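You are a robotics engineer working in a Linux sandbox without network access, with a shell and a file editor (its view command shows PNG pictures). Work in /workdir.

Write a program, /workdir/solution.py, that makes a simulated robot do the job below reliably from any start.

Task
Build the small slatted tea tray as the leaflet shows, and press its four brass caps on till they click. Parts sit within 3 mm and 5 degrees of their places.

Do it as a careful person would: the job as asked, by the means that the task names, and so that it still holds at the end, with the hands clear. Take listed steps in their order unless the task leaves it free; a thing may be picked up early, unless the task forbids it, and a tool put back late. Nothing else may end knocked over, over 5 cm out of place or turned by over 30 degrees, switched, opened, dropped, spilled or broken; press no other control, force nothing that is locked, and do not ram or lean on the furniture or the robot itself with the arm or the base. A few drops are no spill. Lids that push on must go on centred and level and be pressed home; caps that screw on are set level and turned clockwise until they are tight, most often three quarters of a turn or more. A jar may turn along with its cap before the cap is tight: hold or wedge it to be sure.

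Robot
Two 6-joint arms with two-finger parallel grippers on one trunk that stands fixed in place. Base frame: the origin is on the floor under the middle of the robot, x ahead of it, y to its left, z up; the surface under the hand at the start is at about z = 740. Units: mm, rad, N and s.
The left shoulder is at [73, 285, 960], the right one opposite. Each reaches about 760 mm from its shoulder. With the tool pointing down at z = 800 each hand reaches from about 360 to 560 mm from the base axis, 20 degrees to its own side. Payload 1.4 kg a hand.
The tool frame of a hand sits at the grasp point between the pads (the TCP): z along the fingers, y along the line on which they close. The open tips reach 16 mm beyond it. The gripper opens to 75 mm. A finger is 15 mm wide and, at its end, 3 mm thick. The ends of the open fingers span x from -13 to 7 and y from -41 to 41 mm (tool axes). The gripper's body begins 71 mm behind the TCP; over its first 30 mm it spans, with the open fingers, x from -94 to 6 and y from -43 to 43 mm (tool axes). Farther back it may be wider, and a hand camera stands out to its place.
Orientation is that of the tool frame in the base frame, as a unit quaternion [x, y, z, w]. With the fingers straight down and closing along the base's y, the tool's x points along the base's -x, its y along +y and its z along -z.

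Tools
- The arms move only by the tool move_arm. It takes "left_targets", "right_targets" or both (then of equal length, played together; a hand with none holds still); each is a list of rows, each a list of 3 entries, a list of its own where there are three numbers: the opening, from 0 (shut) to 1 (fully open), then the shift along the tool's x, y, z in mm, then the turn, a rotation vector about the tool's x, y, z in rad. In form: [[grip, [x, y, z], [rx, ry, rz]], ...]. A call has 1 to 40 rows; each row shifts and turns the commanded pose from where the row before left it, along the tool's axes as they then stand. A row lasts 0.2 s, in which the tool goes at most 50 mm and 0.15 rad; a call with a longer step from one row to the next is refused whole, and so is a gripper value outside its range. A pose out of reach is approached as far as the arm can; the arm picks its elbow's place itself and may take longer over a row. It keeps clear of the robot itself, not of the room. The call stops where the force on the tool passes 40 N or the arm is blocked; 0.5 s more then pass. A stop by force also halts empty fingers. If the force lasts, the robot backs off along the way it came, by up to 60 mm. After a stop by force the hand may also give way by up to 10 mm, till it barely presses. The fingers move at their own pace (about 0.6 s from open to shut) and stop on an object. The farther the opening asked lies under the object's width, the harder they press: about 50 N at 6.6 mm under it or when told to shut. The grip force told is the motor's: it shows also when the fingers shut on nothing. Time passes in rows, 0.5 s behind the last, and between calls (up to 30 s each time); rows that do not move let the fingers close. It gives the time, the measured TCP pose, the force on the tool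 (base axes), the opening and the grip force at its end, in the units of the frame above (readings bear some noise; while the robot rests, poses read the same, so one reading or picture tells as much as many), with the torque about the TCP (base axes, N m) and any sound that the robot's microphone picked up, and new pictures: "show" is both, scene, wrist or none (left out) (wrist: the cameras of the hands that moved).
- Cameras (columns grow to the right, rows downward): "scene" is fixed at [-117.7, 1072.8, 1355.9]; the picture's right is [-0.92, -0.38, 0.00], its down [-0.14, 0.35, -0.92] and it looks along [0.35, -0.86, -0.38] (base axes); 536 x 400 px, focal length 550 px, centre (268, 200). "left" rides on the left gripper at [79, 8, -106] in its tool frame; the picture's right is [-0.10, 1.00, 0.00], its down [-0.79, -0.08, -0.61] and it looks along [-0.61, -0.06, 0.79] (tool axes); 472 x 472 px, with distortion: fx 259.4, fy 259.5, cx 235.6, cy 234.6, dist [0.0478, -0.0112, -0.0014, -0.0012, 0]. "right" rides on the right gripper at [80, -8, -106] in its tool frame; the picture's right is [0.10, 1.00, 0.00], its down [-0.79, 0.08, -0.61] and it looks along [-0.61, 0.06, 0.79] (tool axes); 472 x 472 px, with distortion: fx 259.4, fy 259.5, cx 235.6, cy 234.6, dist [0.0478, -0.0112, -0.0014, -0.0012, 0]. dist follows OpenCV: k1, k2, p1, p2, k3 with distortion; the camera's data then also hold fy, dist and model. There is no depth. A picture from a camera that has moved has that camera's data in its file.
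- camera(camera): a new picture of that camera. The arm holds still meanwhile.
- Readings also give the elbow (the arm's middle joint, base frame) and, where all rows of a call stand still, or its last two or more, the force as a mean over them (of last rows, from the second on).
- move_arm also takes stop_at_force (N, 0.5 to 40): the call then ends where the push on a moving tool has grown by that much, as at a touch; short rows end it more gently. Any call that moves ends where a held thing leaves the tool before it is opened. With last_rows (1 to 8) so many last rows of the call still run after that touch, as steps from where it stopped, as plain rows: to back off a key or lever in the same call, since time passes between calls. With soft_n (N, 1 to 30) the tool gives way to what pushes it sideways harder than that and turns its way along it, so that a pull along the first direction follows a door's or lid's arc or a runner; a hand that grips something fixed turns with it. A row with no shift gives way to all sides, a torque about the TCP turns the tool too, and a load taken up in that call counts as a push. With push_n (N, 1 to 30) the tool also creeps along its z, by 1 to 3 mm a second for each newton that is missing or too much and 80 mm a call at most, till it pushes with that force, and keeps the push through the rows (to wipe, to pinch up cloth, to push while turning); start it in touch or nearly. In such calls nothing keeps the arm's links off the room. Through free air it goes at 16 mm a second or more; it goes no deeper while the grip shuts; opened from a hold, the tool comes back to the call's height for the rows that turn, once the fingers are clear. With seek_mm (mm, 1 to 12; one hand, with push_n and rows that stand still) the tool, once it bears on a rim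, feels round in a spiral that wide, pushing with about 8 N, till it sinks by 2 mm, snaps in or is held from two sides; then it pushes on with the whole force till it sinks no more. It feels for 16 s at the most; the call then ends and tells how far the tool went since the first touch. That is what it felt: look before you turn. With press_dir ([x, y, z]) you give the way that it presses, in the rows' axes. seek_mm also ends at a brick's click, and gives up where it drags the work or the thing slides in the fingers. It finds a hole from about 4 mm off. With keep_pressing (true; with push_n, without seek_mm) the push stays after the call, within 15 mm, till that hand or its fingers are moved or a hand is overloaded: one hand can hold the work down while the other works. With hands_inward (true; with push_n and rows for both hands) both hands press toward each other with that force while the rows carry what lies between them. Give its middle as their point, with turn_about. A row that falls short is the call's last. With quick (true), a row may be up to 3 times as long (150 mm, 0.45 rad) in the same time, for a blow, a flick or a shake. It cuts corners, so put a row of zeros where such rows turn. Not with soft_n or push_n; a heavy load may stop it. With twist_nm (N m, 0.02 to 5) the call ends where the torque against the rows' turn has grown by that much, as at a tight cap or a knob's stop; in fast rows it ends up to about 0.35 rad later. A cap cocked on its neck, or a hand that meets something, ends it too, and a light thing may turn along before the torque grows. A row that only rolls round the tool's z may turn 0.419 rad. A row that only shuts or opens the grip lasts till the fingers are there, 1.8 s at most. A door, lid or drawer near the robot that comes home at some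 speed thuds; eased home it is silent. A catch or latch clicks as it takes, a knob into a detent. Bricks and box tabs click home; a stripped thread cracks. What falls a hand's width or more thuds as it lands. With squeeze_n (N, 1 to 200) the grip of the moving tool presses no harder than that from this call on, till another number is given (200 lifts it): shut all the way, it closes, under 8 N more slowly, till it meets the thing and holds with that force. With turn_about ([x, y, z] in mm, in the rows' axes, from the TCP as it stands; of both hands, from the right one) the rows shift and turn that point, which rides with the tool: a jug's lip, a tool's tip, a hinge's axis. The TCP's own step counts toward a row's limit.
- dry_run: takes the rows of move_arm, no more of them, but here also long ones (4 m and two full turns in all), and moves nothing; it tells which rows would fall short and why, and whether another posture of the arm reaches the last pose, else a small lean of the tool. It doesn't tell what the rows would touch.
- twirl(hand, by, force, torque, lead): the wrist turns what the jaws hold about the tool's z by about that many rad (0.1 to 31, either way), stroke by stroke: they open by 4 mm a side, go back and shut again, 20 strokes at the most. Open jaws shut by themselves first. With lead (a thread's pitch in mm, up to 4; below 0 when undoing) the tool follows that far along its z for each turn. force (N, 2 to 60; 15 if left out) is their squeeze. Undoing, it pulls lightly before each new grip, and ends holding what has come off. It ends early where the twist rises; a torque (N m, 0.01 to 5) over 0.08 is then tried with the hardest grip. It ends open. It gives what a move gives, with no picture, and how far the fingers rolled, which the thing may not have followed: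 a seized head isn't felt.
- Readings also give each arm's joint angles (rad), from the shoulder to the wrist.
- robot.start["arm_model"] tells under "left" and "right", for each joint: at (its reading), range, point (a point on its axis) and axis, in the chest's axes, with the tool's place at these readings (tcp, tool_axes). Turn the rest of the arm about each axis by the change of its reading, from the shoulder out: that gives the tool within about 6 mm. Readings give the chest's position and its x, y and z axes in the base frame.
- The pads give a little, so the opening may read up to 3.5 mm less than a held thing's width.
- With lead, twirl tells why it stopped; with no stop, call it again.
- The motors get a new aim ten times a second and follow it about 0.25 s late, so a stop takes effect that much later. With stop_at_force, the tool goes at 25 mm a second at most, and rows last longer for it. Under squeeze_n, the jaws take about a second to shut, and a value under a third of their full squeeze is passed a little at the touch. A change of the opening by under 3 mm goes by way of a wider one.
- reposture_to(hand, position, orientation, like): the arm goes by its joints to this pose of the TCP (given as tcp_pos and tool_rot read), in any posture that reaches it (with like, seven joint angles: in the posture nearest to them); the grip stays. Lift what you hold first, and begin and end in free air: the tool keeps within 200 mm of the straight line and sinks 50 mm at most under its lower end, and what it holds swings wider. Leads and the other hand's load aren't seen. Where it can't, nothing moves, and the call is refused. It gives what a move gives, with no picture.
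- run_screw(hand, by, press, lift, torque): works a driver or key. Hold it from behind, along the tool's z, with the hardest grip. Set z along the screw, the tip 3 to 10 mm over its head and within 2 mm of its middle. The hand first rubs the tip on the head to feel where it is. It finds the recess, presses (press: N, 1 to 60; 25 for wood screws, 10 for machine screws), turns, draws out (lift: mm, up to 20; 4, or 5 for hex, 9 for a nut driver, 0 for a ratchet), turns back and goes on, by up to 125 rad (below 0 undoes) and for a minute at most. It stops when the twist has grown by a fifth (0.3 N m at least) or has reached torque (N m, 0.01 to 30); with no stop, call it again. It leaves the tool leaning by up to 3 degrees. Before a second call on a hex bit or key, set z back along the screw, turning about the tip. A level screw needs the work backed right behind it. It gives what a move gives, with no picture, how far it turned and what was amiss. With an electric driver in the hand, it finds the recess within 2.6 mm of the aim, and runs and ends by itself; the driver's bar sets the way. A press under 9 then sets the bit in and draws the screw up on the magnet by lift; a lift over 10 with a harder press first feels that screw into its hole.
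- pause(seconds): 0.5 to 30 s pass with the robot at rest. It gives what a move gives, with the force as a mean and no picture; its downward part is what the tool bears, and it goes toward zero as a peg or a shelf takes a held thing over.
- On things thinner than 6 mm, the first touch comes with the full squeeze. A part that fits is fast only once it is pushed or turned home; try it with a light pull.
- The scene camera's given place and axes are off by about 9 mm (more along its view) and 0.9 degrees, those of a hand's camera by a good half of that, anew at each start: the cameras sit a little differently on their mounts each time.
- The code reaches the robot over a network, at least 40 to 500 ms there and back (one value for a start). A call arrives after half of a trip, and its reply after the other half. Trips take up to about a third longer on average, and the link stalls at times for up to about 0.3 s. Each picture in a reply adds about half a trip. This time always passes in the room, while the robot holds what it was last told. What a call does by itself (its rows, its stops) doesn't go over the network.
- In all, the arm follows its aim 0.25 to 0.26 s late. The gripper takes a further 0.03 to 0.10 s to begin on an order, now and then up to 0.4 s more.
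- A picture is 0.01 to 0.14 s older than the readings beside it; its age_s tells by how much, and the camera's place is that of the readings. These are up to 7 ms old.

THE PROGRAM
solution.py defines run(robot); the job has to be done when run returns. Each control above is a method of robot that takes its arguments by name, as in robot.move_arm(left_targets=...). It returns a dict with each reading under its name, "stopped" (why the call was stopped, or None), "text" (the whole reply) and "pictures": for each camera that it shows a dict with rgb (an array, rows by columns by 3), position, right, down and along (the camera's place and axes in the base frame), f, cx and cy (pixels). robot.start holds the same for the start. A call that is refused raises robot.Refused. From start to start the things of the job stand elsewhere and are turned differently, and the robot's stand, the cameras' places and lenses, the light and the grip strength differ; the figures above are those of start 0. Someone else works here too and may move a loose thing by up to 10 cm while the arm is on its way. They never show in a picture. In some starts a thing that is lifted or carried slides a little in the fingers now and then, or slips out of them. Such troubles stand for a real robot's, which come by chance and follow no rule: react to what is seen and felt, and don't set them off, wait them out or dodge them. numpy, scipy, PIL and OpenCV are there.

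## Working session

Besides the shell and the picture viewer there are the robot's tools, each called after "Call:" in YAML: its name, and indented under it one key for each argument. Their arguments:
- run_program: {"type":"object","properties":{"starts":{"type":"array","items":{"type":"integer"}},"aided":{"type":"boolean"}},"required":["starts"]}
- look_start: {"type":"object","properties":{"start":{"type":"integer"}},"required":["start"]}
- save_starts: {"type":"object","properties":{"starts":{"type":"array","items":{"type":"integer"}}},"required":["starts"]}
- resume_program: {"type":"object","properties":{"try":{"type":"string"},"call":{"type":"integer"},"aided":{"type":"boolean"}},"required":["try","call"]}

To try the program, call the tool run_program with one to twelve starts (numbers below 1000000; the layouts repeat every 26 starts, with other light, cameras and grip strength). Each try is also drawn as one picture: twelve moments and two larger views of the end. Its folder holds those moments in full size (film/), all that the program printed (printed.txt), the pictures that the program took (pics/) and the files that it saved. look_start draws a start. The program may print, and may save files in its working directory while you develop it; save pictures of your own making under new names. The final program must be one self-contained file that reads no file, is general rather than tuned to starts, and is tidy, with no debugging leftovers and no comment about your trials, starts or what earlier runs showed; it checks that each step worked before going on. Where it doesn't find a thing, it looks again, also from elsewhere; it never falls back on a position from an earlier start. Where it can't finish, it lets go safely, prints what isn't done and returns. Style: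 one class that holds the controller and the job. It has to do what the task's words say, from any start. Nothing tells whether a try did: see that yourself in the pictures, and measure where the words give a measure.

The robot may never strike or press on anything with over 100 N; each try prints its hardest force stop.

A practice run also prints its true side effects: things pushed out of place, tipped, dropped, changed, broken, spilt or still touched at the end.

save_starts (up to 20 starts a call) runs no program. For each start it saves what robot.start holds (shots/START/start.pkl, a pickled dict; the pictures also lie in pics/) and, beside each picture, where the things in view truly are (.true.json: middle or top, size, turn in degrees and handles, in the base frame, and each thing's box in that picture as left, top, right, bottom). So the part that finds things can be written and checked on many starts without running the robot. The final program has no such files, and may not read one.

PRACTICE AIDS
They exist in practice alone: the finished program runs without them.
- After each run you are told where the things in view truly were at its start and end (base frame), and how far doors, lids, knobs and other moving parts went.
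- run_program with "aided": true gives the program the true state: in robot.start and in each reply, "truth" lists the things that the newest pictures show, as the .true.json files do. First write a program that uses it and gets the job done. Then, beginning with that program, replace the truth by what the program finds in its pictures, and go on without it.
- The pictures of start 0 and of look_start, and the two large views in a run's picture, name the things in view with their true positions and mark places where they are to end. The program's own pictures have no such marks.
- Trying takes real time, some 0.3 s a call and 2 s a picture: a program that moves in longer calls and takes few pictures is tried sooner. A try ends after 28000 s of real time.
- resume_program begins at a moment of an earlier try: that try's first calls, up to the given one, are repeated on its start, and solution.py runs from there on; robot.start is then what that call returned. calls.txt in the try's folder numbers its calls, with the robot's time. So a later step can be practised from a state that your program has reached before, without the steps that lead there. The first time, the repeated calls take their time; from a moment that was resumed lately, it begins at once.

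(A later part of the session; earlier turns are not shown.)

```bash
cd /workdir && sed -n 1,330p src/e_job.py
```

```text
# ---------------------------------------------------------------- the job

FRICTION = np.array([5.5, 17.0, 8.0, 6.0, 9.0, 7.0]) / 1000
STIFFNESS = np.array([80.0, 80.0, 80.0, 10.0, 10.0, 10.0]) * 1000
RUN_UP = np.array([22.0, 0.0, 22.0, -20.0, -30.0, 28.0]) / 1000
PARKED = (40, 230, 0)
SURVEY = [PARKED, (0, 200, 0), (-45, 230, 0), (-42, 400, 10), (-3, 380, 8), (32, 400, 10), (20, 535, 25),
          (-8, 535, 25), (-35, 535, 25)]
MAP_LOW, MAP_HIGH = (60, -720), (900, 720)
REGRIP = 3.5  # the cost of putting a part down and taking it anew
SETBACKS = 30
PUSHED = doubt_of((3, 3, 0.5), (0.1, 0.1, 1.5))  # how the frame may shift on the table
ASLANT = doubt_of((0, 0, 7), (4, 4, 0))  # how a part may lie that rests on something
SETTLED = doubt_of((0.4, 0.2, 0.25), (0.2, 0.15, 0.2))  # how a part may shift in the fingers: as a rule, and when it slides
SLID = doubt_of((3, 0.3, 3), (0.5, 3, 0.5))


class TrayBuilder:
    """Drives the two arms and builds the tray. A step that fails raises RuntimeError and is tried anew."""

    def __init__(self, robot):
        self.robot = robot
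        self.random = np.random.default_rng(0)
        self.hands = [self.make_hand(number, name) for number, name in enumerate(('left', 'right'))]
        self.seats = make_seats()
        self.parts, self.misses = [], []
        self.frame = self.ground = self.heights = self.lane = self.reply = None
        self.clicked, self.troubles = False, 0

    # ------------------------------------------------------------ moving

    def make_hand(self, number, name):
        start, side = self.robot.start, 1 - 2 * number
        hand = Record(number=number, name=name, side=side, root=np.add(start['chest position'], (60, 300 * side, 0)),
                      errors=np.zeros(UNKNOWNS), trim=np.array([0, -0.006, 0, 0, 0, 0]), drift=np.zeros(6),
                      grip=1.0, held=None, parked=False, landings=0)
        self.read(hand, start)
        hand.aim, hand.goal = hand.reading, hand.joints
        picture = start['pictures'][name]
        axes = np.array([picture['right'], picture['down'], picture['along']]).T
        hand.given_mount = inverse(hand.reading) @ pose(picture['position'], axes)
        return hand

    def read(self, hand, reply):
        self.reply = reply
        for line in reply['text'].splitlines():
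            if line.startswith('heard'):
                self.clicked = (self.clicked or 'snap' in line or 'click' in line) and 'pop' not in line
        hand.reading = pose(reply[hand.name + '_tcp_pos'], quaternion_matrix(reply[hand.name + '_tool_rot']))
        hand.joints, hand.width = solve(hand.root, hand.reading), reply[hand.name + '_gripper_width']
        hand.tool = tool_pose(hand, hand.joints)

    def play(self, hand, path, look=False):
        """Moves along rows of joint angles, leading each joint by its friction; gives a view at the end if asked."""
        rows = []
        for joints in path:
            joints = self.off_stand(hand, joints, 0)
            hand.drift = np.clip(hand.drift + (joints - hand.goal) / 0.002, -1, 1)
            hand.goal = joints
            start = hand.aim
            led = self.off_stand(hand, np.clip(joints + hand.trim + FRICTION * hand.drift, JOINT_LOW, JOINT_HIGH), 0)
            whole = to_step(inverse(start) @ forward(hand.root, led))
            count = int(max(np.linalg.norm(whole[:3]) / 49, np.linalg.norm(whole[3:]) / 0.147)) + 1
            for number in range(count):
                step = to_step(inverse(hand.aim) @ start @ from_step(whole * (number + 1) / count))
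                step = np.r_[step[:3].round(1), step[3:].round(3)]  # the robot rounds too, and would drift off
                hand.aim = hand.aim @ from_step(step)
                rows.append([hand.grip, step[:3].tolist(), step[3:].tolist()])
        while rows:
            batch, rows = rows[:40], rows[40:]
            show = 'wrist' if look and not rows else 'none'
            self.read(hand, self.robot.move_arm(**{hand.name + '_targets': batch}, show=show))
            reason = self.reply['stopped'] or 'out of reach' in self.reply['text'] and 'a pose was out of reach'
            if reason:
                self.regain(hand)
                raise RuntimeError(f'the {hand.name} arm stopped: {reason}')
        return self.view(hand) if look else None

    def regain(self, hand):
        """After a stop the commanded pose is unknown: draw back a little, then command a pose outright."""
        step = to_step(inverse(hand.tool) @ tool_pose(hand, self.off_stand(hand, self.lifted(hand, hand.joints, 35), 12))) / 3
        self.read(hand, self.robot.move_arm(**{hand.name + '_targets': [[hand.grip, step[:3].tolist(), step[3:].tolist()]] * 3}))
        hand.aim, hand.goal = hand.reading, hand.joints
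        self.robot.reposture_to(hand=hand.name, position=self.reply[hand.name + '_tcp_pos'],
                                orientation=self.reply[hand.name + '_tool_rot'], like=self.reply[hand.name + '_joint angles'])

    def view(self, hand):
        picture = self.reply['pictures'][hand.name]
        lens = Record(fx=picture['f'], fy=picture['fy'], cx=picture['cx'], cy=picture['cy'],
                      dist=np.array(picture['dist'], float))
        view = Record(hand=hand, lens=lens, rgb=picture['rgb'], joints=hand.joints, width=hand.width)
        self.orient(view)
        return view

    @staticmethod
    def orient(view):
        """Brings a view up to date with what is known of its hand's errors."""
        view.camera = camera_pose(view.hand, view.joints)
        view.free = gripper_mask(view.lens, view.rgb.shape[:2], mount_pose(view.hand), view.width, 3)

    def set_opening(self, hand, opening):
        hand.grip = float(np.clip(opening / FULL_OPENING, 0, 1))
        self.play(hand, [hand.goal])

    @staticmethod
    def lifted(hand, joints, height):
        return reachable(joints_for(hand, raised(tool_pose(hand, joints), height)))

    @staticmethod
    def extent(hand):
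        """Points on the hand and its load, in the tool's axes."""
        load = [apply(hand.hold, outline_of(hand.held.kind))] if hand.held else []
        return np.vstack([*hand_points(hand.held_width if hand.held else hand.grip * FULL_OPENING), *load])

    def off_stand(self, hand, joints, margin):
        """The same posture, or else one further ahead that keeps the hand and its load off the robot's stand."""
        short = margin - stand_gap(hand, joints, self.extent(hand))
        return reachable(joints_for(hand, pose(X * short) @ tool_pose(hand, joints))) if short > 0 else joints

    def headroom(self, hand, joints):
        """How far the hand and its load are above everything on the table."""
        tool = tool_pose(hand, joints)
        if self.heights is None:
            return tool[2, 3] - TABLE - 105
        return clearance(self.heights, self.heights.broad, tool, self.extent(hand))

    def route(self, hand, end):
        """Corners of a way to some joint angles that passes over everything, if need be with the arm drawn in."""
        def drawn_in(joints):
            return reachable(joints + max(1.35 - joints[2], 0) * np.array([0, -0.62, 1, -0.38, 0, 0]))

        start, best = hand.goal, None
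        for stops in ([start, end], [start, drawn_in(start), drawn_in(end), end]):
            way = np.vstack([np.linspace(a, b, int(np.abs(b - a).max() / 0.05) + 2) for a, b in zip(stops, stops[1:])])
            way = [self.off_stand(hand, joints, 15) for joints in way]
            needs = np.array([max(28 - self.headroom(hand, joints), 0) for joints in way])
            needs = np.array([needs[max(index - 2, 0):index + 3].max() for index in range(len(needs))])
            if best is None or needs[1:-1].sum() + 300 < best[1][1:-1].sum():
                best = way, needs
        return [start] + [self.lifted(hand, joints, need) if need else joints for joints, need in zip(*best)] + [end]

    def travel(self, hand, joints, look=False):
        """Goes a long way, and ends with every joint coming from its usual side."""
        for other in self.hands:
            if other is not hand and not other.parked and hand.parked:
                self.park(other)
        hand.parked, hand.landings = False, 0
        before = reachable(joints - RUN_UP - (0, 0.04, 0, -0.04, 0, 0))
        return self.play(hand, paced(self.route(hand, before)) + [(before + joints) / 2, joints, joints], look)

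    def lookout(self, hand, bearing, distance, lean):
        bearing = np.radians(bearing) * hand.side
        position = np.r_[hand.root[:2] + distance * np.array([np.cos(bearing), np.sin(bearing)]), TABLE + 210]
        return reachable(solve(hand.root, pose(position, tool_attitude(bearing, np.radians(lean)))))

    def park(self, hand):
        hand.parked = False
        self.travel(hand, self.lookout(hand, *PARKED))
        hand.parked = True

    def column(self, hand, tool, start, end, stride=8.0):
        """Rows straight up or down between two heights above a pose."""
        heights = np.linspace(start, end, int(abs(end - start) / stride) + 2)[1:]
        return [reachable(joints_for(hand, raised(tool, height))) for height in heights]

    def land(self, hand, tool, tolerance=0.7, rise=20.0, look=False, tries=4):
        """Comes down to a pose in free air, again and again till the readings agree with it; the joints are sticky."""
        top = reachable(joints_for(hand, raised(tool, rise)))
        for attempt in range(tries):
            before = reachable(top - RUN_UP)
            corners = [hand.goal, self.lifted(hand, hand.goal, max(tool[2, 3] + rise - hand.tool[2, 3], 0)), before]
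            self.play(hand, paced(corners) + [top] + self.column(hand, tool, rise, 0))
            miss = to_step(inverse(hand.tool) @ tool_pose(hand, hand.goal))
            across = np.linalg.norm((hand.tool[:3, :3] @ miss[:3]) * (1, 1, 0.5)) + 40 * np.linalg.norm(miss[3:])
            if across < tolerance + 0.2 * attempt:
                break
            hand.landings += 1
            hand.trim = np.clip(hand.trim + max(0.8 / hand.landings, 0.3) * (hand.goal - hand.joints), -0.035, 0.035)
        return self.play(hand, [hand.goal], True) if look else None

    def rise(self, hand, height, look=False):
        return self.play(hand, self.column(hand, tool_pose(hand, hand.goal), 0, height, 12.0), look)

    # ------------------------------------------------------------ getting to know the robot and the table

    def calibrate(self):
        """Finds the frame, and learns the errors of both arms and cameras from views of the fingers and of it."""
        for hand in sorted(self.hands, key=lambda hand: abs(hand.tool[1, 3])):
            self.park(hand)
        sightings, views = [], []
        for hand in self.hands:
            views += self.survey(hand)
            sightings += self.sight_fingers(hand)
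        middle, spread = np.r_[np.zeros(2 * UNKNOWNS), TABLE], np.r_[HAND_SPREAD, HAND_SPREAD, 1.5]
        values, _ = self.adopt(sightings, middle, middle, spread)
        for view in views:
            self.orient(view)
        start = self.spot_frame(views, ['red'], 1)[0]
        middle, values, spread = np.r_[middle, start], np.r_[values, start], np.r_[spread, 25, 25, 0.1]
        values, doubt = self.adopt(sightings, values, middle, spread)
        for hand in self.hands[::-1]:
            for joints in self.viewpoints(hand, np.r_[values[-3:-1], TABLE + 33], 190, 8):
                view = self.travel(hand, joints, look=True)
                sighting = Record(hand=hand, stay=0, joints=view.joints)
                index = unknowns_of(sighting)
                guess = expected_place(sighting, values[index])
                _, matrix = slopes(lambda own: to_step(inverse(guess) @ expected_place(sighting, own)), values[index])
                near = matrix @ doubt[np.ix_(index, index)] @ matrix.T + 2 * carried(MODEL_DOUBT, inverse(guess))
                found = fit(view, SHAPES['frame'], guess, (near, 2 * near))
                if found.support > 0.75:
                    sighting.place = found.place
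                    sighting.knowledge = weigh(found.knowledge, carried(MODEL_DOUBT, inverse(found.place)))
                    sightings.append(sighting)
                    values, doubt = self.adopt(sightings, values, middle, spread)
                views.append(view)
            if sum(sighting.hand is hand and sighting.misfit < 60 for sighting in sightings) < 6:
                raise RuntimeError(f'the {hand.name} camera has not seen the frame well enough')
        self.frame = make_thing('frame', flat_pose(*values[-3:-1], values[-4], values[-1]))
        for view in views:
            self.orient(view)
        return views

    def adopt(self, sightings, values, middle, spread):
        values, doubt = adjust(sightings, values, middle, spread)
        for hand in self.hands:
            hand.errors = values[hand.number * UNKNOWNS:][:UNKNOWNS]
            hand.tool = tool_pose(hand, hand.joints)
        return values, doubt

    def survey(self, hand):
        hand.grip = 0.0
        return [self.travel(hand, self.lookout(hand, *station), look=True) for station in SURVEY]

    def sight_fingers(self, hand):
        sightings = []
        self.travel(hand, self.lookout(hand, -3, 400, 8))
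        for opening in (34.0, FULL_OPENING):
            self.set_opening(hand, opening)
            view = self.play(hand, [hand.goal], look=True)
            view.free[3:int(0.68 * len(view.free)), 3:-3] = True
            near = carried(np.diag(HAND_SPREAD[6:12] ** 2), hand.given_mount)
            found = fit(view, finger_shape(view.width), inverse(hand.given_mount), (near, 2 * near))
            sightings.append(Record(hand=hand, stay=None, place=found.place,
                                    knowledge=weigh(found.knowledge, doubt_of(0.4, 0.3))))
        hand.grip = 0.0
        return sightings

    @staticmethod
    def spot_frame(views, colours, count):
        ground = table_map(views, TABLE + 30, (160, -400), (800, 400))
        layer = np.max([ground.layers[colour] for colour in colours], 0)
        patches = find_patches(ground, layer, *SIZES['frame'][:2], 30, count)
        if not patches:
            raise RuntimeError('the frame is not in sight')
        return patches

    def look_round(self):
        """Surveys the table anew, and finds the frame again."""
        views = [view for hand in sorted(self.hands, key=lambda hand: hand.parked) for view in self.survey(hand)]
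        last, found = heading(self.frame.place), []
        colours = ['red', 'tan', 'black'] if self.seats[0].filled else ['red']
        for x, y, yaw in [(*self.frame.place[:2, 3], last)] + self.spot_frame(views, colours, 3):
            frame = make_thing('frame', flat_pose(x, y, TABLE, last + (yaw - last + ROUND) % np.pi - ROUND))
            frame.shape, frame.moves = self.frame.shape, self.frame.moves
            self.examine(views, frame, [])
            found.append(frame)
        frame = max(found, key=lambda frame: frame.score)
        if frame.score < 0.7:
            raise RuntimeError('the frame is not in sight')
        self.frame = frame
        return views

    def viewpoints(self, hand, centre, distance, count):
        """Postures, as unlike as may be, from which the hand's camera looks at a point from about some distance."""
        bearing, choice = np.arctan2(*(centre - hand.root)[1::-1]), []
        for number in range(12000):
            attitude = tool_attitude(*self.random.uniform((bearing - 1.7, -0.3, -0.45), (bearing + 1.7, 0.55, 0.45)))
            ray = attitude @ (-0.28, 0, 0.96)
            eye = centre - ray * distance * self.random.uniform(1, 1.5 + number / 3000)
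            tool = pose(eye - attitude @ hand.given_mount[:3, 3], attitude)
            joints = joints_for(hand, tool)
            if joint_room(joints) > 0.1 and min(self.headroom(hand, joints), stand_gap(hand, joints, self.extent(hand))) > 22:
                choice.append(np.r_[joints, ray])
            if len(choice) == 150:
                break
        if not choice:
            return []
        choice = np.array(choice)
        chosen = [choice[np.argmax(choice[:, 5])]]
        while len(chosen) < count:
            apart = np.linalg.norm((choice[:, None] - chosen) * (2, 1, 1, 1, 1, 0.6, 2, 2, 2), axis=2).min(1)
            chosen.append(choice[np.argmax(apart)])
        return sorted(np.array(chosen)[:, :6], key=lambda joints: joints[5])

    def close_views(self, centre, distance, count):
        """Looks at a point from several sides with the hand that is best placed for it."""
        hand = min(self.hands, key=lambda hand: np.linalg.norm(centre - hand.root) + 80 * hand.parked)
        hand.grip = 0.0
        for joints in self.viewpoints(hand, centre, distance, count):
            yield self.travel(hand, joints, look=True)

    def take_stock(self, views):
        """Finds the loose parts that are still needed, and maps the table."""
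        for view in views:
            view.free = view.free & ~silhouette(view, self.frame)
        ground = table_map(views, TABLE + 10, MAP_LOW, MAP_HIGH)
        earlier, self.parts = self.parts, []
        ground.table = table_top(ground)
        free = ground.table & ~covered(ground, self.frame.place, *SIZES['frame'][:2])
        self.gather(ground, views, ['pan'], free)
        lay_of_land(ground, self.things())
        self.gather(ground, views, ['slat', 'rail', 'bearer', 'cap'], free & ~ground.other)
        ground.blocked = blocked_cells(ground, self.things())
        for part in self.parts if earlier else ():
            if not any(coincide(part, old) for old in earlier):
                flat, piled = [resting(relief(ground, below), part.kind, levelled(part.place)[None])[0]
                               for below in ([], self.things(part))]
                if piled[2, 3] > flat[2, 3] + 4:
                    part.place, part.aslant = piled, True
        self.ground = ground
        self.update_heights()

    def gather(self, ground, views, kinds, region):
        """Adds the best sightings of some kinds to the parts; of two that lie in the same place the better stays."""
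        wanted = {kind: len(self.open_seats(kind)) for kind in kinds}
        found = [make_thing(kind, flat_pose(x, y, TABLE + 4, yaw)) for kind in kinds if wanted[kind]
                 for x, y, yaw in find_patches(ground, ground.layers[SHAPES[kind].colour] * region, *SIZES[kind][:2],
                                               14 if kind == 'pan' else 10, wanted[kind] + (1 if kind == 'pan' else 4))]
```

```bash
cd /workdir && sed -n 330,660p src/e_job.py
```

```text
                                               14 if kind == 'pan' else 10, wanted[kind] + (1 if kind == 'pan' else 4))]
        for part in found:
            self.examine(views, part, [self.frame])
            if part.kind in ('slat', 'rail'):
                part.score += 0.15 * (ends_shown(ground, part) - 0.5)
            part.score -= 0.1 * sum(miss.kind == part.kind and overlap(part, miss) for miss in self.misses)
        for part in sorted(found, key=lambda part: -part.score):
            if part.score > 0.45 and wanted[part.kind] and not any(overlap(part, other) for other in self.things()):
                wanted[part.kind] -= 1
                self.parts.append(part)

    def examine(self, views, thing, others):
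        """Fits a thing in the two views that show its place best, and scores it."""
        for view in best_views(views, thing.kind, thing.place)[:2]:
            doubt = thing.doubt + 3 * carried(MODEL_DOUBT, inverse(thing.place) @ view.camera)
            thing.score += self.observe(view, thing, (doubt, 2 * doubt), others, 0.55).merit / 2

    def identify(self, part):
        """Tells from close by which way up a part lies."""
        kind, others = plain_kind(part.kind), self.things(part)
        middle = apply(part.place, Z * SIZES[part.kind][2] / 2)
        options = [make_thing(lie, flat_pose(*middle - Z * SIZES[lie][2] / 2, heading(part.place) + yaw))
                   for lie, yaw in LIES[kind]]
        for view in self.close_views(middle, 85 + SIZES[kind][0] / 2, 4):
            for option in options:
                doubt = option.doubt + doubt_of(1.5, 0.4)
                found = self.observe(view, option, (doubt, 2 * doubt), others, 0.6)
                option.score += evidence(view, option.kind, found.place)
        best = max(options, key=lambda option: option.score)
        part.kind, part.shape, part.place, part.sure, part.perch = best.kind, best.shape, best.place, True, None
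        self.update_heights()

    @staticmethod
    def observe(view, thing, doubts, others, needed, margin=0.0):
        """Fits a thing in a view, where other things may hide it; it is put where it is seen if the fit is good."""
        guess = inverse(view.camera) @ thing.place
        found = fit(view, thing.shape, guess, doubts, blockers_of(thing, others, margin))
        found.good = found.merit > needed
        if found.good:
            whole = found.place, np.linalg.inv(found.prior + found.knowledge)
            place, thing.doubt = whole if thing.kind == 'frame' else tempered(found, guess)
            thing.place = view.camera @ place
        return found

    def observe_loose(self, view, thing, doubt):
        """Finds a loose thing anew. It may have been shifted, or may lie aslant; one on the tray goes by the tray."""
        if thing.perch is not None:
            self.observe_frame(view, doubt_of((3, 3, 2), (0.4, 0.4, 1)), thing)
            thing.place = self.frame.place @ thing.perch
            return
        shifted = doubt + doubt_of((min(SIZES[thing.kind][0] / 8, 18) + 3, 6, 0), (0, 0, 4))
        doubts = (doubt, shifted) if 'cap' in thing.kind else (doubt, shifted, shifted + ASLANT)
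        found = self.observe(view, thing, doubts, self.things(thing), 0.62)
        if not found.good:
            self.misses.append(thing)
            raise RuntimeError(f'the {thing.kind} is not where it was')
        thing.aslant = thing.aslant or found.surprise == 2

    def observe_frame(self, view, doubt, *others):
        """Finds the frame anew, and tells how much of its outline is in sight."""
        found = self.observe(view, self.frame, (doubt, doubt + PUSHED, doubt + 8 * PUSHED), others, 0.72, 1.0)
        if not found.good and found.seen > 40:
            raise RuntimeError('the frame is not where it was')
        return found.seen * found.good

    def observe_held(self, view):
        """Measures how the part sits in the fingers, and tells whether that is well and it has not slid."""
        hand, part, before = view.hand, view.hand.held, view.hand.hold
        self.check_grip(hand)
        part.place = hand.tool @ before
        shares, needed = ((0, 0.3), 0.45) if plain_kind(part.kind) == 'cap' else ((0, 1, 5), 0.5)
        found = self.observe(view, part, [carried(hand.doubt + share * SLID, inverse(before)) for share in shares], [], needed)
        hand.hold, hand.doubt = inverse(hand.tool) @ part.place, SETTLED
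        slide = to_step(hand.hold @ inverse(before))
        steady = (np.linalg.norm(slide[:3]) < 3.5 and abs(slide[4]) < 0.07) or part.moves > 2
        tips = apply(inverse(hand.hold), hand_points(hand.width)[0])[:, 2].min()
        return found.good and steady and (2.2 if part.kind == 'cap' else -0.5) < tips < SIZES[part.kind][2] - 3

    @staticmethod
    def check_grip(hand):
        if hand.width < hand.held_width / 2:
            raise RuntimeError(f'the {hand.held.kind} has left the fingers')

    def things(self, *left_out):
        return [thing for thing in [self.frame] + self.parts
                if not any(thing is other for other in left_out + tuple(hand.held for hand in self.hands))]

    def open_seats(self, kind):
        return [seat for seat in self.seats if seat.kind == plain_kind(kind) and not seat.filled]

    def loose_parts(self, kind):
        return [part for part in self.parts if plain_kind(part.kind) == kind]

    def update_heights(self):
        self.heights = relief(self.ground, self.things())

    # ------------------------------------------------------------ planning

    def pose_costs(self, hand, tools, openings, heights, seat=False):
        """What it costs the hand to be at some poses and to come down to them; openings go with the first axis."""
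        joints = joints_for(hand, tools)
        room = np.minimum(joint_room(joints), joint_room(joints_for(hand, raised(tools, 30))))
        costs = np.where(room > 0.07, 2 * ramp(room, 0.3, 0.07) ** 2, np.inf)
        costs += (4 if seat else 1) * ramp(joints[..., 2], 1.05, 0.45) ** 2
        for opening in np.unique(openings):
            chosen = np.isfinite(costs) & (openings == opening).reshape(-1, *[1] * (costs.ndim - 1))
            ends, rest = hand_points(opening)
            gap = clearance(heights, heights.broad, tools[chosen], rest)
            costs[chosen] += np.where(gap > 0, 2 * ramp(gap, 10, 0) ** 2, np.inf)
            if not seat:
                gap = clearance(heights, heights.fine, tools[chosen], ends)
                costs[chosen] += 8 * ramp(gap, -3, -12) + 25 * np.abs(tools[chosen][:, 2, 1]) * ramp(gap, -2, -6)
            chosen &= np.isfinite(costs) & (tools[..., 0, 3] < STAND_FRONT + 190)
            gap = stand_gap(hand, joints[chosen], rest)
            costs[chosen] += np.where(gap > 2, (2 + 4 * self.troubles) * ramp(gap, 30, 2) ** 2, np.inf)
        return costs

    def seat_pose_costs(self, hand, frame, tools, openings, heights):
        """At a seat the camera should also be over the frame, so as to see much of it."""
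        aside = np.linalg.norm((tools[..., :3, 3] + 50 * tools[..., :3, 0] - frame[:3, 3])[..., :2], axis=-1)
        return self.pose_costs(hand, tools, openings, heights, True) + 3 * ramp(aside, 115, 170)

    def take_costs(self, hand, thing, heights):
        """For each grip on a thing: its least cost, and the tool's pose in the thing's axes then."""
        grips = GRIPS[thing.kind]
        costs = self.pose_costs(hand, grasping_pose(thing.place, grips.tools), grips.widths + 14, heights)
        costs += grips.side_prices[..., None] + self.random.uniform(0, min(self.troubles, 3), costs.shape)
        costs, tools = costs.reshape(len(costs), -1), grips.tools.reshape(len(costs), -1, 4, 4)
        return costs.min(1), tools[np.arange(len(tools)), costs.argmin(1)]

    def spot_costs(self, hand, kind, spots):
        """For each grip and spot, what it costs to put a part down there, or to take it up."""
        grips = GRIPS[kind]
        tools = spots[None, :, None] @ grips.tools[:, None, 0, ::len(grips.turns) // 8 or 1]
        return self.pose_costs(hand, tools, grips.widths + 14, self.heights).min(2)

    def give_costs(self, hand, kind, seat, frame, heights):
        """For each grip, what it costs to set a part into its seat, or to turn one that lies the wrong way."""
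        grips = GRIPS[kind]
        if kind in TURNED:
            return grips.turning
        tools = frame @ seat.place @ grips.tools[:, 0]
        return grips.prices + self.seat_pose_costs(hand, frame, tools, grips.widths + 4, heights).min(1)

    def spots(self, kind):
        """Free places to put a part down, and the cost of going on with it from each."""
        taken = self.ground.blocked | (self.lane.cells if self.lane else False)
        for thing in self.things():
            taken = taken | covered(self.ground, thing.place, *np.add(SIZES[thing.kind][:2], SIZES[thing.kind][2] - 10))
        spots = level_spots(self.ground, taken, kind, 18 - 3 * min(self.troubles, 3), np.random.default_rng(self.troubles))
        seat, frame = self.open_seats(kind)[0], self.lane.goal if self.lane else self.frame.place
        costs = [self.spot_costs(hand, kind, spots) + np.minimum(self.give_costs(hand, kind, seat, frame, self.heights), 40)[:, None]
                 for hand in self.hands]
        return spots, np.minimum(np.min(costs, (0, 1)), 60)

    def plan(self, parts, seat=None):
        """The best way to take one of some parts: for its seat if one is given, or else to put it in a better place."""
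        direct, staged = [], []
        for part in parts:
            heights = relief(self.ground, self.things(part))
            for hand in self.hands:
                take, tools = self.take_costs(hand, part, heights)
                staged.append(Record(part=part, hand=hand, tools=tools, costs=take + 2 * part.moves, direct=False))
                if seat:
                    give = self.give_costs(hand, part.kind, seat, self.frame.place, heights)
                    direct.append(Record(part=part, hand=hand, tools=tools, costs=take + give, direct=True))
        if all(plan.costs.min() > REGRIP for plan in direct):
            for kind in {part.kind for part in parts}:
                spots, onward = self.spots(kind)
                for hand in self.hands:
                    put = (self.spot_costs(hand, kind, spots) + onward).min(1, initial=np.inf)
                    direct += [Record(**{**vars(plan), 'costs': plan.costs + put + GRIPS[kind].prices / 2 + REGRIP})
                               for plan in staged if plan.hand is hand and plan.part.kind == kind]
        plan = min(direct, key=lambda plan: plan.costs.min())
        plan.tool, plan.width = plan.tools[plan.costs.argmin()], GRIPS[plan.part.kind].widths[plan.costs.argmin()]
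        return plan if plan.costs.min() < np.inf else None

    def plan_rake(self, parts):
        """The best way to draw one of some parts that no hand can take to where one can."""
        def take_cost(place):
            return min(self.take_costs(other, Record(kind=part.kind, place=place), heights)[0].min() for other in self.hands)

        best, least = None, np.inf
        for part in parts:
            heights, hooks = relief(self.ground, self.things(part)), hooks_of(part.kind)
            for hand, turn in product(self.hands, GRIPS[part.kind].turns) if take_cost(part.place) == np.inf else ():
                start = levelled(part.place) @ turn
                costs = self.pose_costs(hand, start @ hooks, np.zeros(len(hooks)), heights) + 3 * np.abs(hooks[:, 2, 0])
                for distance in (4, 6, 8, 10, 12, 15, 20, 30, 45, 60) if costs.min() < least else ():
                    if clearance(heights, heights.fine, start @ pose(Y * (distance + 8)), outline_of(part.kind)) < -5:
                        break
                    cost = costs.min() + take_cost(start @ pose(Y * distance) @ inverse(turn)) + distance / 30
                    if cost < least:
                        best, least = Record(part=part, hand=hand, turn=turn, tool=hooks[costs.argmin()], pull=distance), cost
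        if not best:
            raise RuntimeError(f'no hand can take a {parts[0].kind} to its seat')
        return best

    def site_cost(self, frame, in_way=()):
        """How awkward the open seats, and the parts that are not in its way, would be with the frame at some place."""
        heights = relief(self.ground, [Record(shape=self.frame.shape, place=frame)])
        total = 0.0
        for part in self.parts:
            if not any(part is other for other in in_way):
                total += min(self.take_costs(self.hands[int(part.place[1, 3] < 0)], part, heights)[0].min(), 40)
        for seat in self.seats:
            if not seat.filled:
                lying = [part.place[1, 3] for part in self.loose_parts(seat.kind)]
                costs = [self.give_costs(hand, seat.kind, seat, frame, heights).min() * (2 if seat.kind == 'bearer' else 1)
                         + REGRIP * (hand.side * np.mean(lying or 0) < 0) for hand in self.hands]
                total += min(*costs, 40)
        return total

    def plan_drag(self):
        """The best way to drag the frame to a better place, with the parts that are in its way; None if it may stay."""
        here, grips, ground = levelled(self.frame.place), GRIPS['frame'], self.ground
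        heights, (length, width, _) = relief(ground, []), SIZES['frame']
        best, least = None, self.site_cost(here) - 8 - 8 * self.frame.moves
        for way, gap in sliding_ways(ground, here, np.random.default_rng(self.troubles)):
            goal = way[-1]
            cost = np.hypot(*(goal - here)[:2, 3]) / 60 + 3 * abs(heading(inverse(here) @ goal)) + 4 * ramp(gap, 10, 0)
            lane = np.any([covered(ground, place, length + 30, width + 30) for place in way[1:]], 0)
            in_way = [part for part in self.parts if (lane & covered(ground, part.place, *SIZES[part.kind][:2])).any()]
            cost += REGRIP * len(in_way)
            cost += self.site_cost(goal, in_way) if cost < least else 0
            for hand in self.hands if cost < least else ():
                tools = grips.tools[:, 0, 0]
                costs = (self.pose_costs(hand, way[::3] @ tools[:, None], grips.widths + 14, heights).max(1) + grips.prices
                         + self.pose_costs(hand, here @ tools, grips.widths + 14, self.heights)) / 2
                if cost + costs.min() < least:
                    least, index = cost + costs.min(), costs.argmin()
                    best = Record(part=self.frame, hand=hand, tool=tools[index], width=grips.widths[index], goal=goal,
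                                  cells=lane, in_way=in_way)
        return best

    # ------------------------------------------------------------ taking and putting down

    def grasp(self, plan):
        """Looks at a thing twice on the way down to it, and closes the fingers on it."""
        hand, part, side = plan.hand, plan.part, abs(plan.tool[2, 1])
        opening = jaws(plan.width, SIZES[part.kind][2], np.arcsin(side)).opening

        def over(height):
            tool = grasping_pose(part.place, plan.tool)
            return pose(height * unit(Z - tool[:3, 1] * tool[2, 1])) @ tool

        hand.grip = opening / FULL_OPENING
        if part is not self.frame and not part.aslant:
            part.place = resting(self.ground, part.kind, levelled(part.place)[None])[0]
        view, before = self.travel(hand, reachable(joints_for(hand, over(65))), look=True), part.place[:3, 3]
        self.observe_loose(view, part, loose_doubt(part.kind))
        if part.sure and np.linalg.norm(np.cross(part.place[:3, 3] - before, unit(before - view.camera[:3, 3]))) > 8:
            raise RuntimeError(f'the {part.kind} has been moved')
        self.observe_loose(self.land(hand, over(22), 2.0, look=True), part, part.doubt + doubt_of(0.3, 0.1))
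        self.land(hand, over(20), 1.2, rise=12)
        leaning = [self.loaded(hand, over(0), [(PAD, -Z * 3 * ramp(side, 0.15, 0.4))])] * 3
        self.play(hand, [reachable(joints) for joints in [joints_for(hand, over(height)) for height in (13, 7, 3, 0)] + leaning])
        for asked in (plan.width - 4.5, 0) if side > 0.2 else (0,):  # a slanting pad that misses sweeps the part along
            self.set_opening(hand, asked)
            if not -3.7 < hand.width - plan.width < 2.5 + side * SIZES[part.kind][2]:
                width = hand.width
                self.set_opening(hand, max(width + 6, opening))
                raise RuntimeError(f'the fingers closed to {width} mm on the {part.kind}')
        hold, unguided = inverse(hand.tool) @ part.place, np.array([1, 0, 1, 0, 1, 0])
        hand.held, hand.held_width, hand.origin = part, hand.width, part.place
        hand.hold = hold if part is self.frame or hand.width > plan.width + 1.5 else squared(hold, part.kind)
        hand.doubt = (carried(part.doubt, hold) * np.outer(unguided, unguided)
                      + doubt_of((0.5 + 2 * side, 0.4, 0.4 + 3 * side), (0.6 + 10 * side, 0.2 + 2 * side, 0.5)))
        self.update_heights()

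    def pick(self, plan):
        """Takes a part up; tells whether it sits in the fingers as it should."""
        hand = plan.hand
        self.grasp(plan)
        return self.observe_held(self.rise(hand, 50, look=True)) and abs(hand.hold[1, 2]) < 0.1 and hand.width < plan.width + 0.3

    def let_go(self, hand, room=12):
        hand.held = None
        self.set_opening(hand, hand.width + room)
        self.update_heights()

    def put_down(self, hand):
        """Lays the held part on the best free spot. If need be it is let go a little aslant; it rights itself."""
        part = hand.held
        spots, onward = self.spots(part.kind)
        if not part.aslant:
            spots, onward = np.r_[spots, [hand.origin]], np.r_[onward, 70]
        slants, turns = np.array([0, 0.1, -0.1, 0.2, -0.2, 0.35, -0.35]), GRIPS[part.kind].turns
        length = max(np.ptp(apply(hand.hold, corners_of(part.kind))[:, 0]), 20)
        tools = spots[:, None, None] @ turns[:, None] @ [inverse(turned_about(PAD, Y * slant) @ hand.hold) for slant in slants]
        costs = self.pose_costs(hand, tools[None], np.array([hand.width + 12]), self.heights)[0] + (slants * length / 3) ** 2
        costs += (onward + np.linalg.norm(spots[:, :3, 3] - hand.tool[:3, 3], axis=1) / 300)[:, None, None]
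        if not np.isfinite(costs).any():
            raise RuntimeError(f'there is no spot for the {part.kind}')
        spot, turn, slant = np.unravel_index(costs.argmin(), costs.shape)
        place, tool = spots[spot] @ turns[turn], tools[spot, turn, slant]
        view = self.travel(hand, reachable(joints_for(hand, raised(tool, 40))), look=True)
        self.observe_held(view)
        tool = place @ inverse(turned_about(PAD, Y * slants[slant]) @ hand.hold)
        self.land(hand, raised(tool, 12), 2.5, tries=2)
        self.play(hand, self.column(hand, tool, 12, -1.5, 4.0))
        part.place, part.moves, part.aslant, part.sure, part.perch = place, part.moves + 1, False, False, None
        self.let_go(hand)
        self.observe_loose(self.rise(hand, 50, look=True), part, loose_doubt(part.kind))

    def rake(self, plan):
        """Hooks the shut fingers over a part and draws it along the ground, in strokes till it is far enough."""
        hand, part = plan.hand, plan.part

        def hooked(back, along, height):
            tool = levelled(start) @ plan.turn @ pose((0, along, height)) @ plan.tool @ pose(-Z * back)
            return reachable(joints_for(hand, tool))

        hand.grip, part.moves, mapped, start = 0.0, part.moves + 1, part.place, part.place
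        self.observe_loose(self.travel(hand, hooked(60, 0, 25), look=True), part, loose_doubt(part.kind))
        start, end = part.place, plan.pull - 3
        for _ in range(4):
            self.land(hand, tool_pose(hand, hooked(22, 0, 8)), 1.5, 12)
            way = [(15, 0, 6), (7, 0, 5), (0, 0, 4), (0, 0, 0)]
            way += [(0, along, -4.5) for along in np.linspace(0, end, int(end / 3) + 2)]
            way += [(0, end, -4.5), (0, end - 2, 3), (20, end, 8), (45, end, 20), (60, end, 25), (60, end, 25)]
            view = self.play(hand, [hooked(*stage) for stage in way], look=True)
            part.place = start @ plan.turn @ pose(Y * plan.pull) @ inverse(plan.turn)
            self.observe_loose(view, part, loose_doubt(part.kind))
            short = plan.pull - (inverse(start @ plan.turn) @ part.place)[1, 3]
            if short < 1.5 + plan.pull / 10:
                break
            end += min(short, 7)
        part.place = pose((mapped - start)[:3, 3]) @ part.place
        self.update_heights()
```

```bash
cd /workdir && sed -n 660,949p src/e_job.py
```

```text
    def drag(self, plan):
        hand = plan.hand
        self.frame.moves += 1
        self.grasp(plan)
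        way = between(levelled(self.frame.place), plan.goal, 30)
        grip = inverse(way[0]) @ raised(tool_pose(hand, hand.goal), -1)
        self.play(hand, [reachable(joints_for(hand, place @ grip)) for place in way])
        hand.drift[:] = 0
        self.play(hand, [hand.joints])
        self.frame.place = levelled(hand.tool @ hand.hold)
        self.frame.place[2, 3] = way[0][2, 3]
        self.let_go(hand)
        self.observe_frame(self.rise(hand, 70, look=True), doubt_of((5, 5, 2), (0.4, 0.4, 2.5)))
        self.update_heights()

    def empty_hands(self):
        """After a setback: lays down what is still held, where it is if nothing better can be done, and draws clear."""
        for hand in self.hands:
            if hand.held and hand.width < hand.held_width / 2:
                self.let_go(hand)
            if hand.held and hand.held is not self.frame:
                try:
                    self.rise(hand, 40)
                    self.put_down(hand)
                except RuntimeError as trouble:
                    print('While putting down:', trouble)
            if hand.held:
                gap = clearance(self.heights, self.heights.fine, hand.tool @ hand.hold, outline_of(hand.held.kind))
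                self.play(hand, self.column(hand, hand.tool, 0, -max(gap, 0), 5.0))
                self.let_go(hand)
            if not hand.parked:
                self.rise(hand, 60)

    # ------------------------------------------------------------ building

    @staticmethod
    def loaded(hand, tool, loads):
        """The joint angles to ask for so that the soft arm, held at a pose, exerts forces at points of the tool."""
        joints = joints_for(hand, tool)
        torques = sum(slopes(lambda angles: apply(tool_pose(hand, angles), point), joints)[1].T @ force
                      for point, force in loads)
        return joints + torques / STIFFNESS

    def mouth_for(self, hand, seat):
        """Where in the frame the held part goes into its seat, turned the way that suits the arm; None if none does."""
        places = seat.place @ GRIPS[seat.kind].turns
        costs = self.seat_pose_costs(hand, self.frame.place, (self.frame.place @ places @ inverse(hand.hold))[None],
                                     np.array([hand.width + 4]), self.heights)[0]
        return raised(places[costs.argmin()], seat.entry) if costs.min() < np.inf else None

    def insert(self, hand, seat, mouth):
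        """Sets the held part into its seat; tells whether that was done, or whether it has slid and must be taken anew."""
        part = hand.held
        self.frame.place = levelled(self.frame.place)

        def over(height):
            return raised(self.frame.place @ mouth @ inverse(hand.hold), height)

        aside = over(0)[:3, 1] * 65 * (part.kind == 'pan')  # the pan would hide the frame from the camera
        for offset in sorted((aside, -aside), key=lambda offset: offset @ (over(0)[:3, 3] - hand.root)):
            view = self.travel(hand, reachable(joints_for(hand, pose(offset) @ over(45))), look=True)
            if not self.observe_held(view):
                return False
            if self.observe_frame(view, doubt_of((3, 3, 2), (0.4, 0.4, 1.0)), part) > 20:
                break
        self.play(hand, paced([hand.goal, reachable(joints_for(hand, over(35)))]))
        for attempt in range(5):
            view = self.land(hand, over(16 if part.kind == 'cap' else 8), 1.5, look=True, tries=1)
            self.check_grip(hand)
            if part.kind != 'cap' and not self.observe_held(view):
                return False
            doubt = doubt_of((2, 2, 0.5), (0.1, 0.1, 1)) if attempt else doubt_of(1.0, 0.3)
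            self.observe_frame(view, self.frame.doubt + doubt, part)
            if self.try_seat(hand, seat, self.frame.place @ mouth, attempt):
                self.release(hand, seat)
                return True
        return False

    def try_seat(self, hand, seat, mouth, attempt):
        """One try at bringing the held part home; if it fails, the part is lifted out again."""
        kind, self.clicked = seat.kind, False
        seat.tries += attempt > 0
        aim = AIMS[(seat.tries - 1) % len(AIMS)] * AIM_SHARES[kind] * (attempt > 0)
        shift, depth = self.enter(hand, mouth, aim, seat.tries)
        tool = mouth @ pose((*shift, -seat.entry)) @ inverse(hand.hold)
        if kind == 'cap' and self.press(hand, tool, seat.tries):
            seat.clicked = True
            return True
        if kind != 'cap' and depth > ENTERED[kind]:
            self.lower(hand, tool, seat.entry - depth)
            depth = self.sunk(hand, mouth)[1]
            if depth > seat.entry - 5:
                return True
        self.play(hand, self.column(hand, tool, seat.entry - depth, seat.entry + 12, 12.0))
        return False

    def enter(self, hand, mouth, aim, attempt):
        """Feels the held part into the mouth of its seat."""
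        kind = hand.held.kind
        stages = np.array(ENTRIES[kind], float)
        stages[:, :3] += aim
        half = np.array(SIZES[kind]) * (0.5, 0.5, 0)

        def row(stage, a, b):
            toe, heel = half * (a, b, 1), half * (-a, b, 1)
            tilt = rotation(Y * np.radians(stage[4]) * a) @ rotation(-X * np.radians(stage[3]) * b)
            place = mouth @ pose(toe + stage[:3] * (a, b, 1) - tilt @ toe, tilt)
            return self.loaded(hand, place @ inverse(hand.hold),
                               [(apply(hand.hold, toe), mouth[:3, :3] @ (stage[5:8] * (a, b, 1))),
                                (apply(hand.hold, heel), mouth[:3, :3] @ (0, stage[8] * b, stage[9]))])

        rooms = [min(joint_room(np.array([row(stage, *signs) for stage in stages])).min(), 0.1) for signs in SIGNS]
        choice = [signs for signs, room in zip(SIGNS, rooms) if room > max(rooms) - 0.03]
        signs = choice[attempt % len(choice)] if stages[:, 3:5].any() else SIGNS[0]
        start = tool_pose(hand, row(stages[0] * (np.arange(10) < 5), *signs))
        drop = 7 - stages[0, 2]
        self.land(hand, raised(start, drop), 1.0, tries=6)
        self.play(hand, self.column(hand, start, drop, 0, 4.0)
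                  + [row(stage, *signs) for pair in zip(stages, stages[1:]) for stage in np.linspace(*pair, 4)[1:]])
        return self.sunk(hand, mouth)

    @staticmethod
    def sunk(hand, mouth):
        """How far the held part is off the middle of a seat's mouth, and how deep its highest bottom corner is in it."""
        reached = inverse(mouth) @ hand.tool @ hand.hold
        return reached[:2, 3], -apply(reached, corners_of(hand.held.kind)[:4])[:, 2].max()

    def lower(self, hand, tool, height):
        """Lowers a part that has entered its seat, circling a little so that it does not jam."""
        shifts = [(1.5 * np.cos(1.2 * number), 1.5 * np.sin(1.2 * number), max(height - 2.5 * number, -1))
                  for number in range(max(int(height / 2.5), 0) + 5)]
        self.play(hand, [self.loaded(hand, pose(shift) @ tool, [(PAD, -2 * Z)]) for shift in shifts]
                  + [joints_for(hand, raised(tool, -1))] * 2)

    def press(self, hand, tool, attempt):
        """Presses a cap harder and harder, but only till it clicks; much more would pop it off."""
        def rows(start, end):
            return [self.loaded(hand, raised(tool, 2), [(apply(hand.hold, Z * 4), -Z * force)])
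                    for force in np.linspace(start, end, 6)[1:]]

        last = 2
        for force in (9, 14, 19)[:2 + (attempt > 1)]:
            self.play(hand, rows(last, force))
            last = force
            if self.clicked:
                break
        self.play(hand, rows(last, 1.5))
        return self.clicked

    def release(self, hand, seat):
        """Lets go of a part in its seat, and sees that it has stayed there."""
        part = hand.held
        part.place = self.frame.place @ seat.place
        self.let_go(hand, SIZES['slat'][1] + 4 - hand.width if part.kind == 'slat' else 10)
        view = self.rise(hand, 50, look=True)
        self.observe_frame(view, self.frame.doubt + doubt_of((2, 2, 1.5), (0.4, 0.4, 1)), part)
        self.parts = [other for other in self.parts if other is not part]
        if not (self.review(seat, view) or self.review(seat)):
            raise RuntimeError(f'the {part.kind} is not seen at its seat')

    def mark(self, seat, filled):
        if filled and not seat.filled:
            self.troubles = 0
        seat.filled = filled
        self.frame.shape = tray_shape(self.seats)
        self.update_heights()

    def seat_views(self, seat):
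        """Views of a seat from several sides, each with its camera's place corrected by where it shows the frame."""
        self.frame.place = levelled(self.frame.place)
        part = make_thing(seat.kind, self.frame.place @ seat.place)
        for view in self.close_views(apply(self.frame.place, seat.place[:3, 3] * (0.4, 0.4, 1)), 190, 4):
            frame = Record(**vars(self.frame))
            if self.observe(view, frame, [doubt_of((3, 3, 2), (0.4, 0.4, 1))] * 2, [part], 0.7).good:
                view.camera = self.frame.place @ inverse(frame.place) @ view.camera
                yield view

    def review(self, seat, *views):
        """Tells whether a further part is on the tray. In its seat, that counts as filled; elsewhere, the part as loose."""
        if seat.clicked:
            shown = (dome_shown(view, self.frame.place @ seat.place) for view in chain(views, self.seat_views(seat)))
            seat.clicked = any(share > 0.45 for share in shown)
            self.mark(seat, seat.clicked)
            if seat.filled:
                return True
        views, frame, shape = list(self.seat_views(seat)), self.frame.place, SHAPES[seat.kind]
        if len(views) < 3:
            return False
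        known = [make_thing('frame', frame)] + [make_thing(other.kind, frame @ other.place) for other in self.seats if other.filled]
        news = [novelties(view, known, shape) for view in views]
        stray = max((seek(news, self.heights, kind, frame, self.random) for kind in STRAYS.get(seat.kind, [seat.kind])),
                    key=lambda part: part.score)
        home = novelty_scores(news, shape, scattered(seat.kind, (frame @ seat.place)[None], 0.2, self.random, 300), 0.8).max()
        if seat.kind != 'cap' and home > max(stray.score - 0.12, 0.2):
            self.mark(seat, True)
        elif stray.score > STRAY_SCORES[seat.kind]:
            stray.sure = seat.kind != 'cap'
            self.parts = [part for part in self.parts if not (part.kind == seat.kind and coincide(part, stray))] + [stray]
            self.update_heights()
            return True
        return seat.filled

    def fetch(self, parts, seat=None):
        """Brings one of some parts a step on: into the seat, the right way up, or to a better place."""
        plan = self.plan(parts, seat)
        rake = None if plan else self.plan_rake(parts)
        hand, part = (plan or rake).hand, (plan or rake).part
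        if part.moves > 4:
            raise RuntimeError(f'the {part.kind} has been shifted too often')
        if plain_kind(part.kind) in LIES and not part.sure:
            return self.identify(part)
        if rake:
            return self.rake(rake)
        if self.pick(plan) and plan.direct:
            if part.kind in TURNED:
                part.kind, quarter_turn = TURNED[part.kind]
                part.shape, part.sure, hand.hold = SHAPES[part.kind], False, hand.hold @ quarter_turn
            elif (mouth := self.mouth_for(hand, seat)) is not None and self.insert(hand, seat, mouth):
                return
        self.put_down(hand)

    def bring_frame_near(self):
        while len(self.open_seats('slat')) == 6 and (lane := self.plan_drag()):
            self.lane = lane
            if lane.in_way:
                self.fetch(lane.in_way)
            else:
                self.drag(lane)
        self.lane = None

    def account_for_parts(self):
        """Looks on the tray for the part that was next, and for any that are missing from the table."""
        for number, kind in enumerate(dict.fromkeys(seat.kind for seat in self.seats if not seat.filled)):
            if number == 0 or len(self.loose_parts(kind)) < len(self.open_seats(kind)):
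                self.review(self.open_seats(kind)[0])
        self.lay_strays_flat()

    def lay_strays_flat(self):
        while strays := [part for part in self.parts if part.aslant]:
            self.fetch([max(strays, key=lambda part: part.place[2, 3])])

    def fill_seats(self):
        for seat in self.seats:
            while not seat.filled:
                if not self.loose_parts(seat.kind):
                    raise RuntimeError(f'no {seat.kind} is in sight')
                self.fetch(self.loose_parts(seat.kind), seat)
                self.lay_strays_flat()

    def inspect(self):
        if not all([self.review(seat) for seat in self.seats if seat.kind == 'cap']):
            raise RuntimeError('a cap has come off')

    def build(self):
        for _ in range(SETBACKS):
            try:
                self.empty_hands()
                if self.frame:
                    self.take_stock(self.look_round())
                    self.account_for_parts()
                else:
                    self.take_stock(self.calibrate())
                self.bring_frame_near()
                self.fill_seats()
                self.inspect()
                break
            except (RuntimeError, self.robot.Refused) as trouble:
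                print('Setback:', trouble)
                if self.lane:
                    self.frame.moves += 1
                self.lane, self.troubles = None, self.troubles + 1
                if self.troubles > 7:
                    break
        self.finish()

    def finish(self):
        try:
            self.empty_hands()
            for hand in self.hands:
                if not hand.parked:
                    self.park(hand)
        except (RuntimeError, self.robot.Refused) as trouble:
            print('While drawing back:', trouble)
        missing = [seat.kind for seat in self.seats if not seat.filled]
        print('Not done. Still to be set in: ' + ', '.join(missing) if missing else 'The tray is built.')


def run(robot):
    TrayBuilder(robot).build()
```

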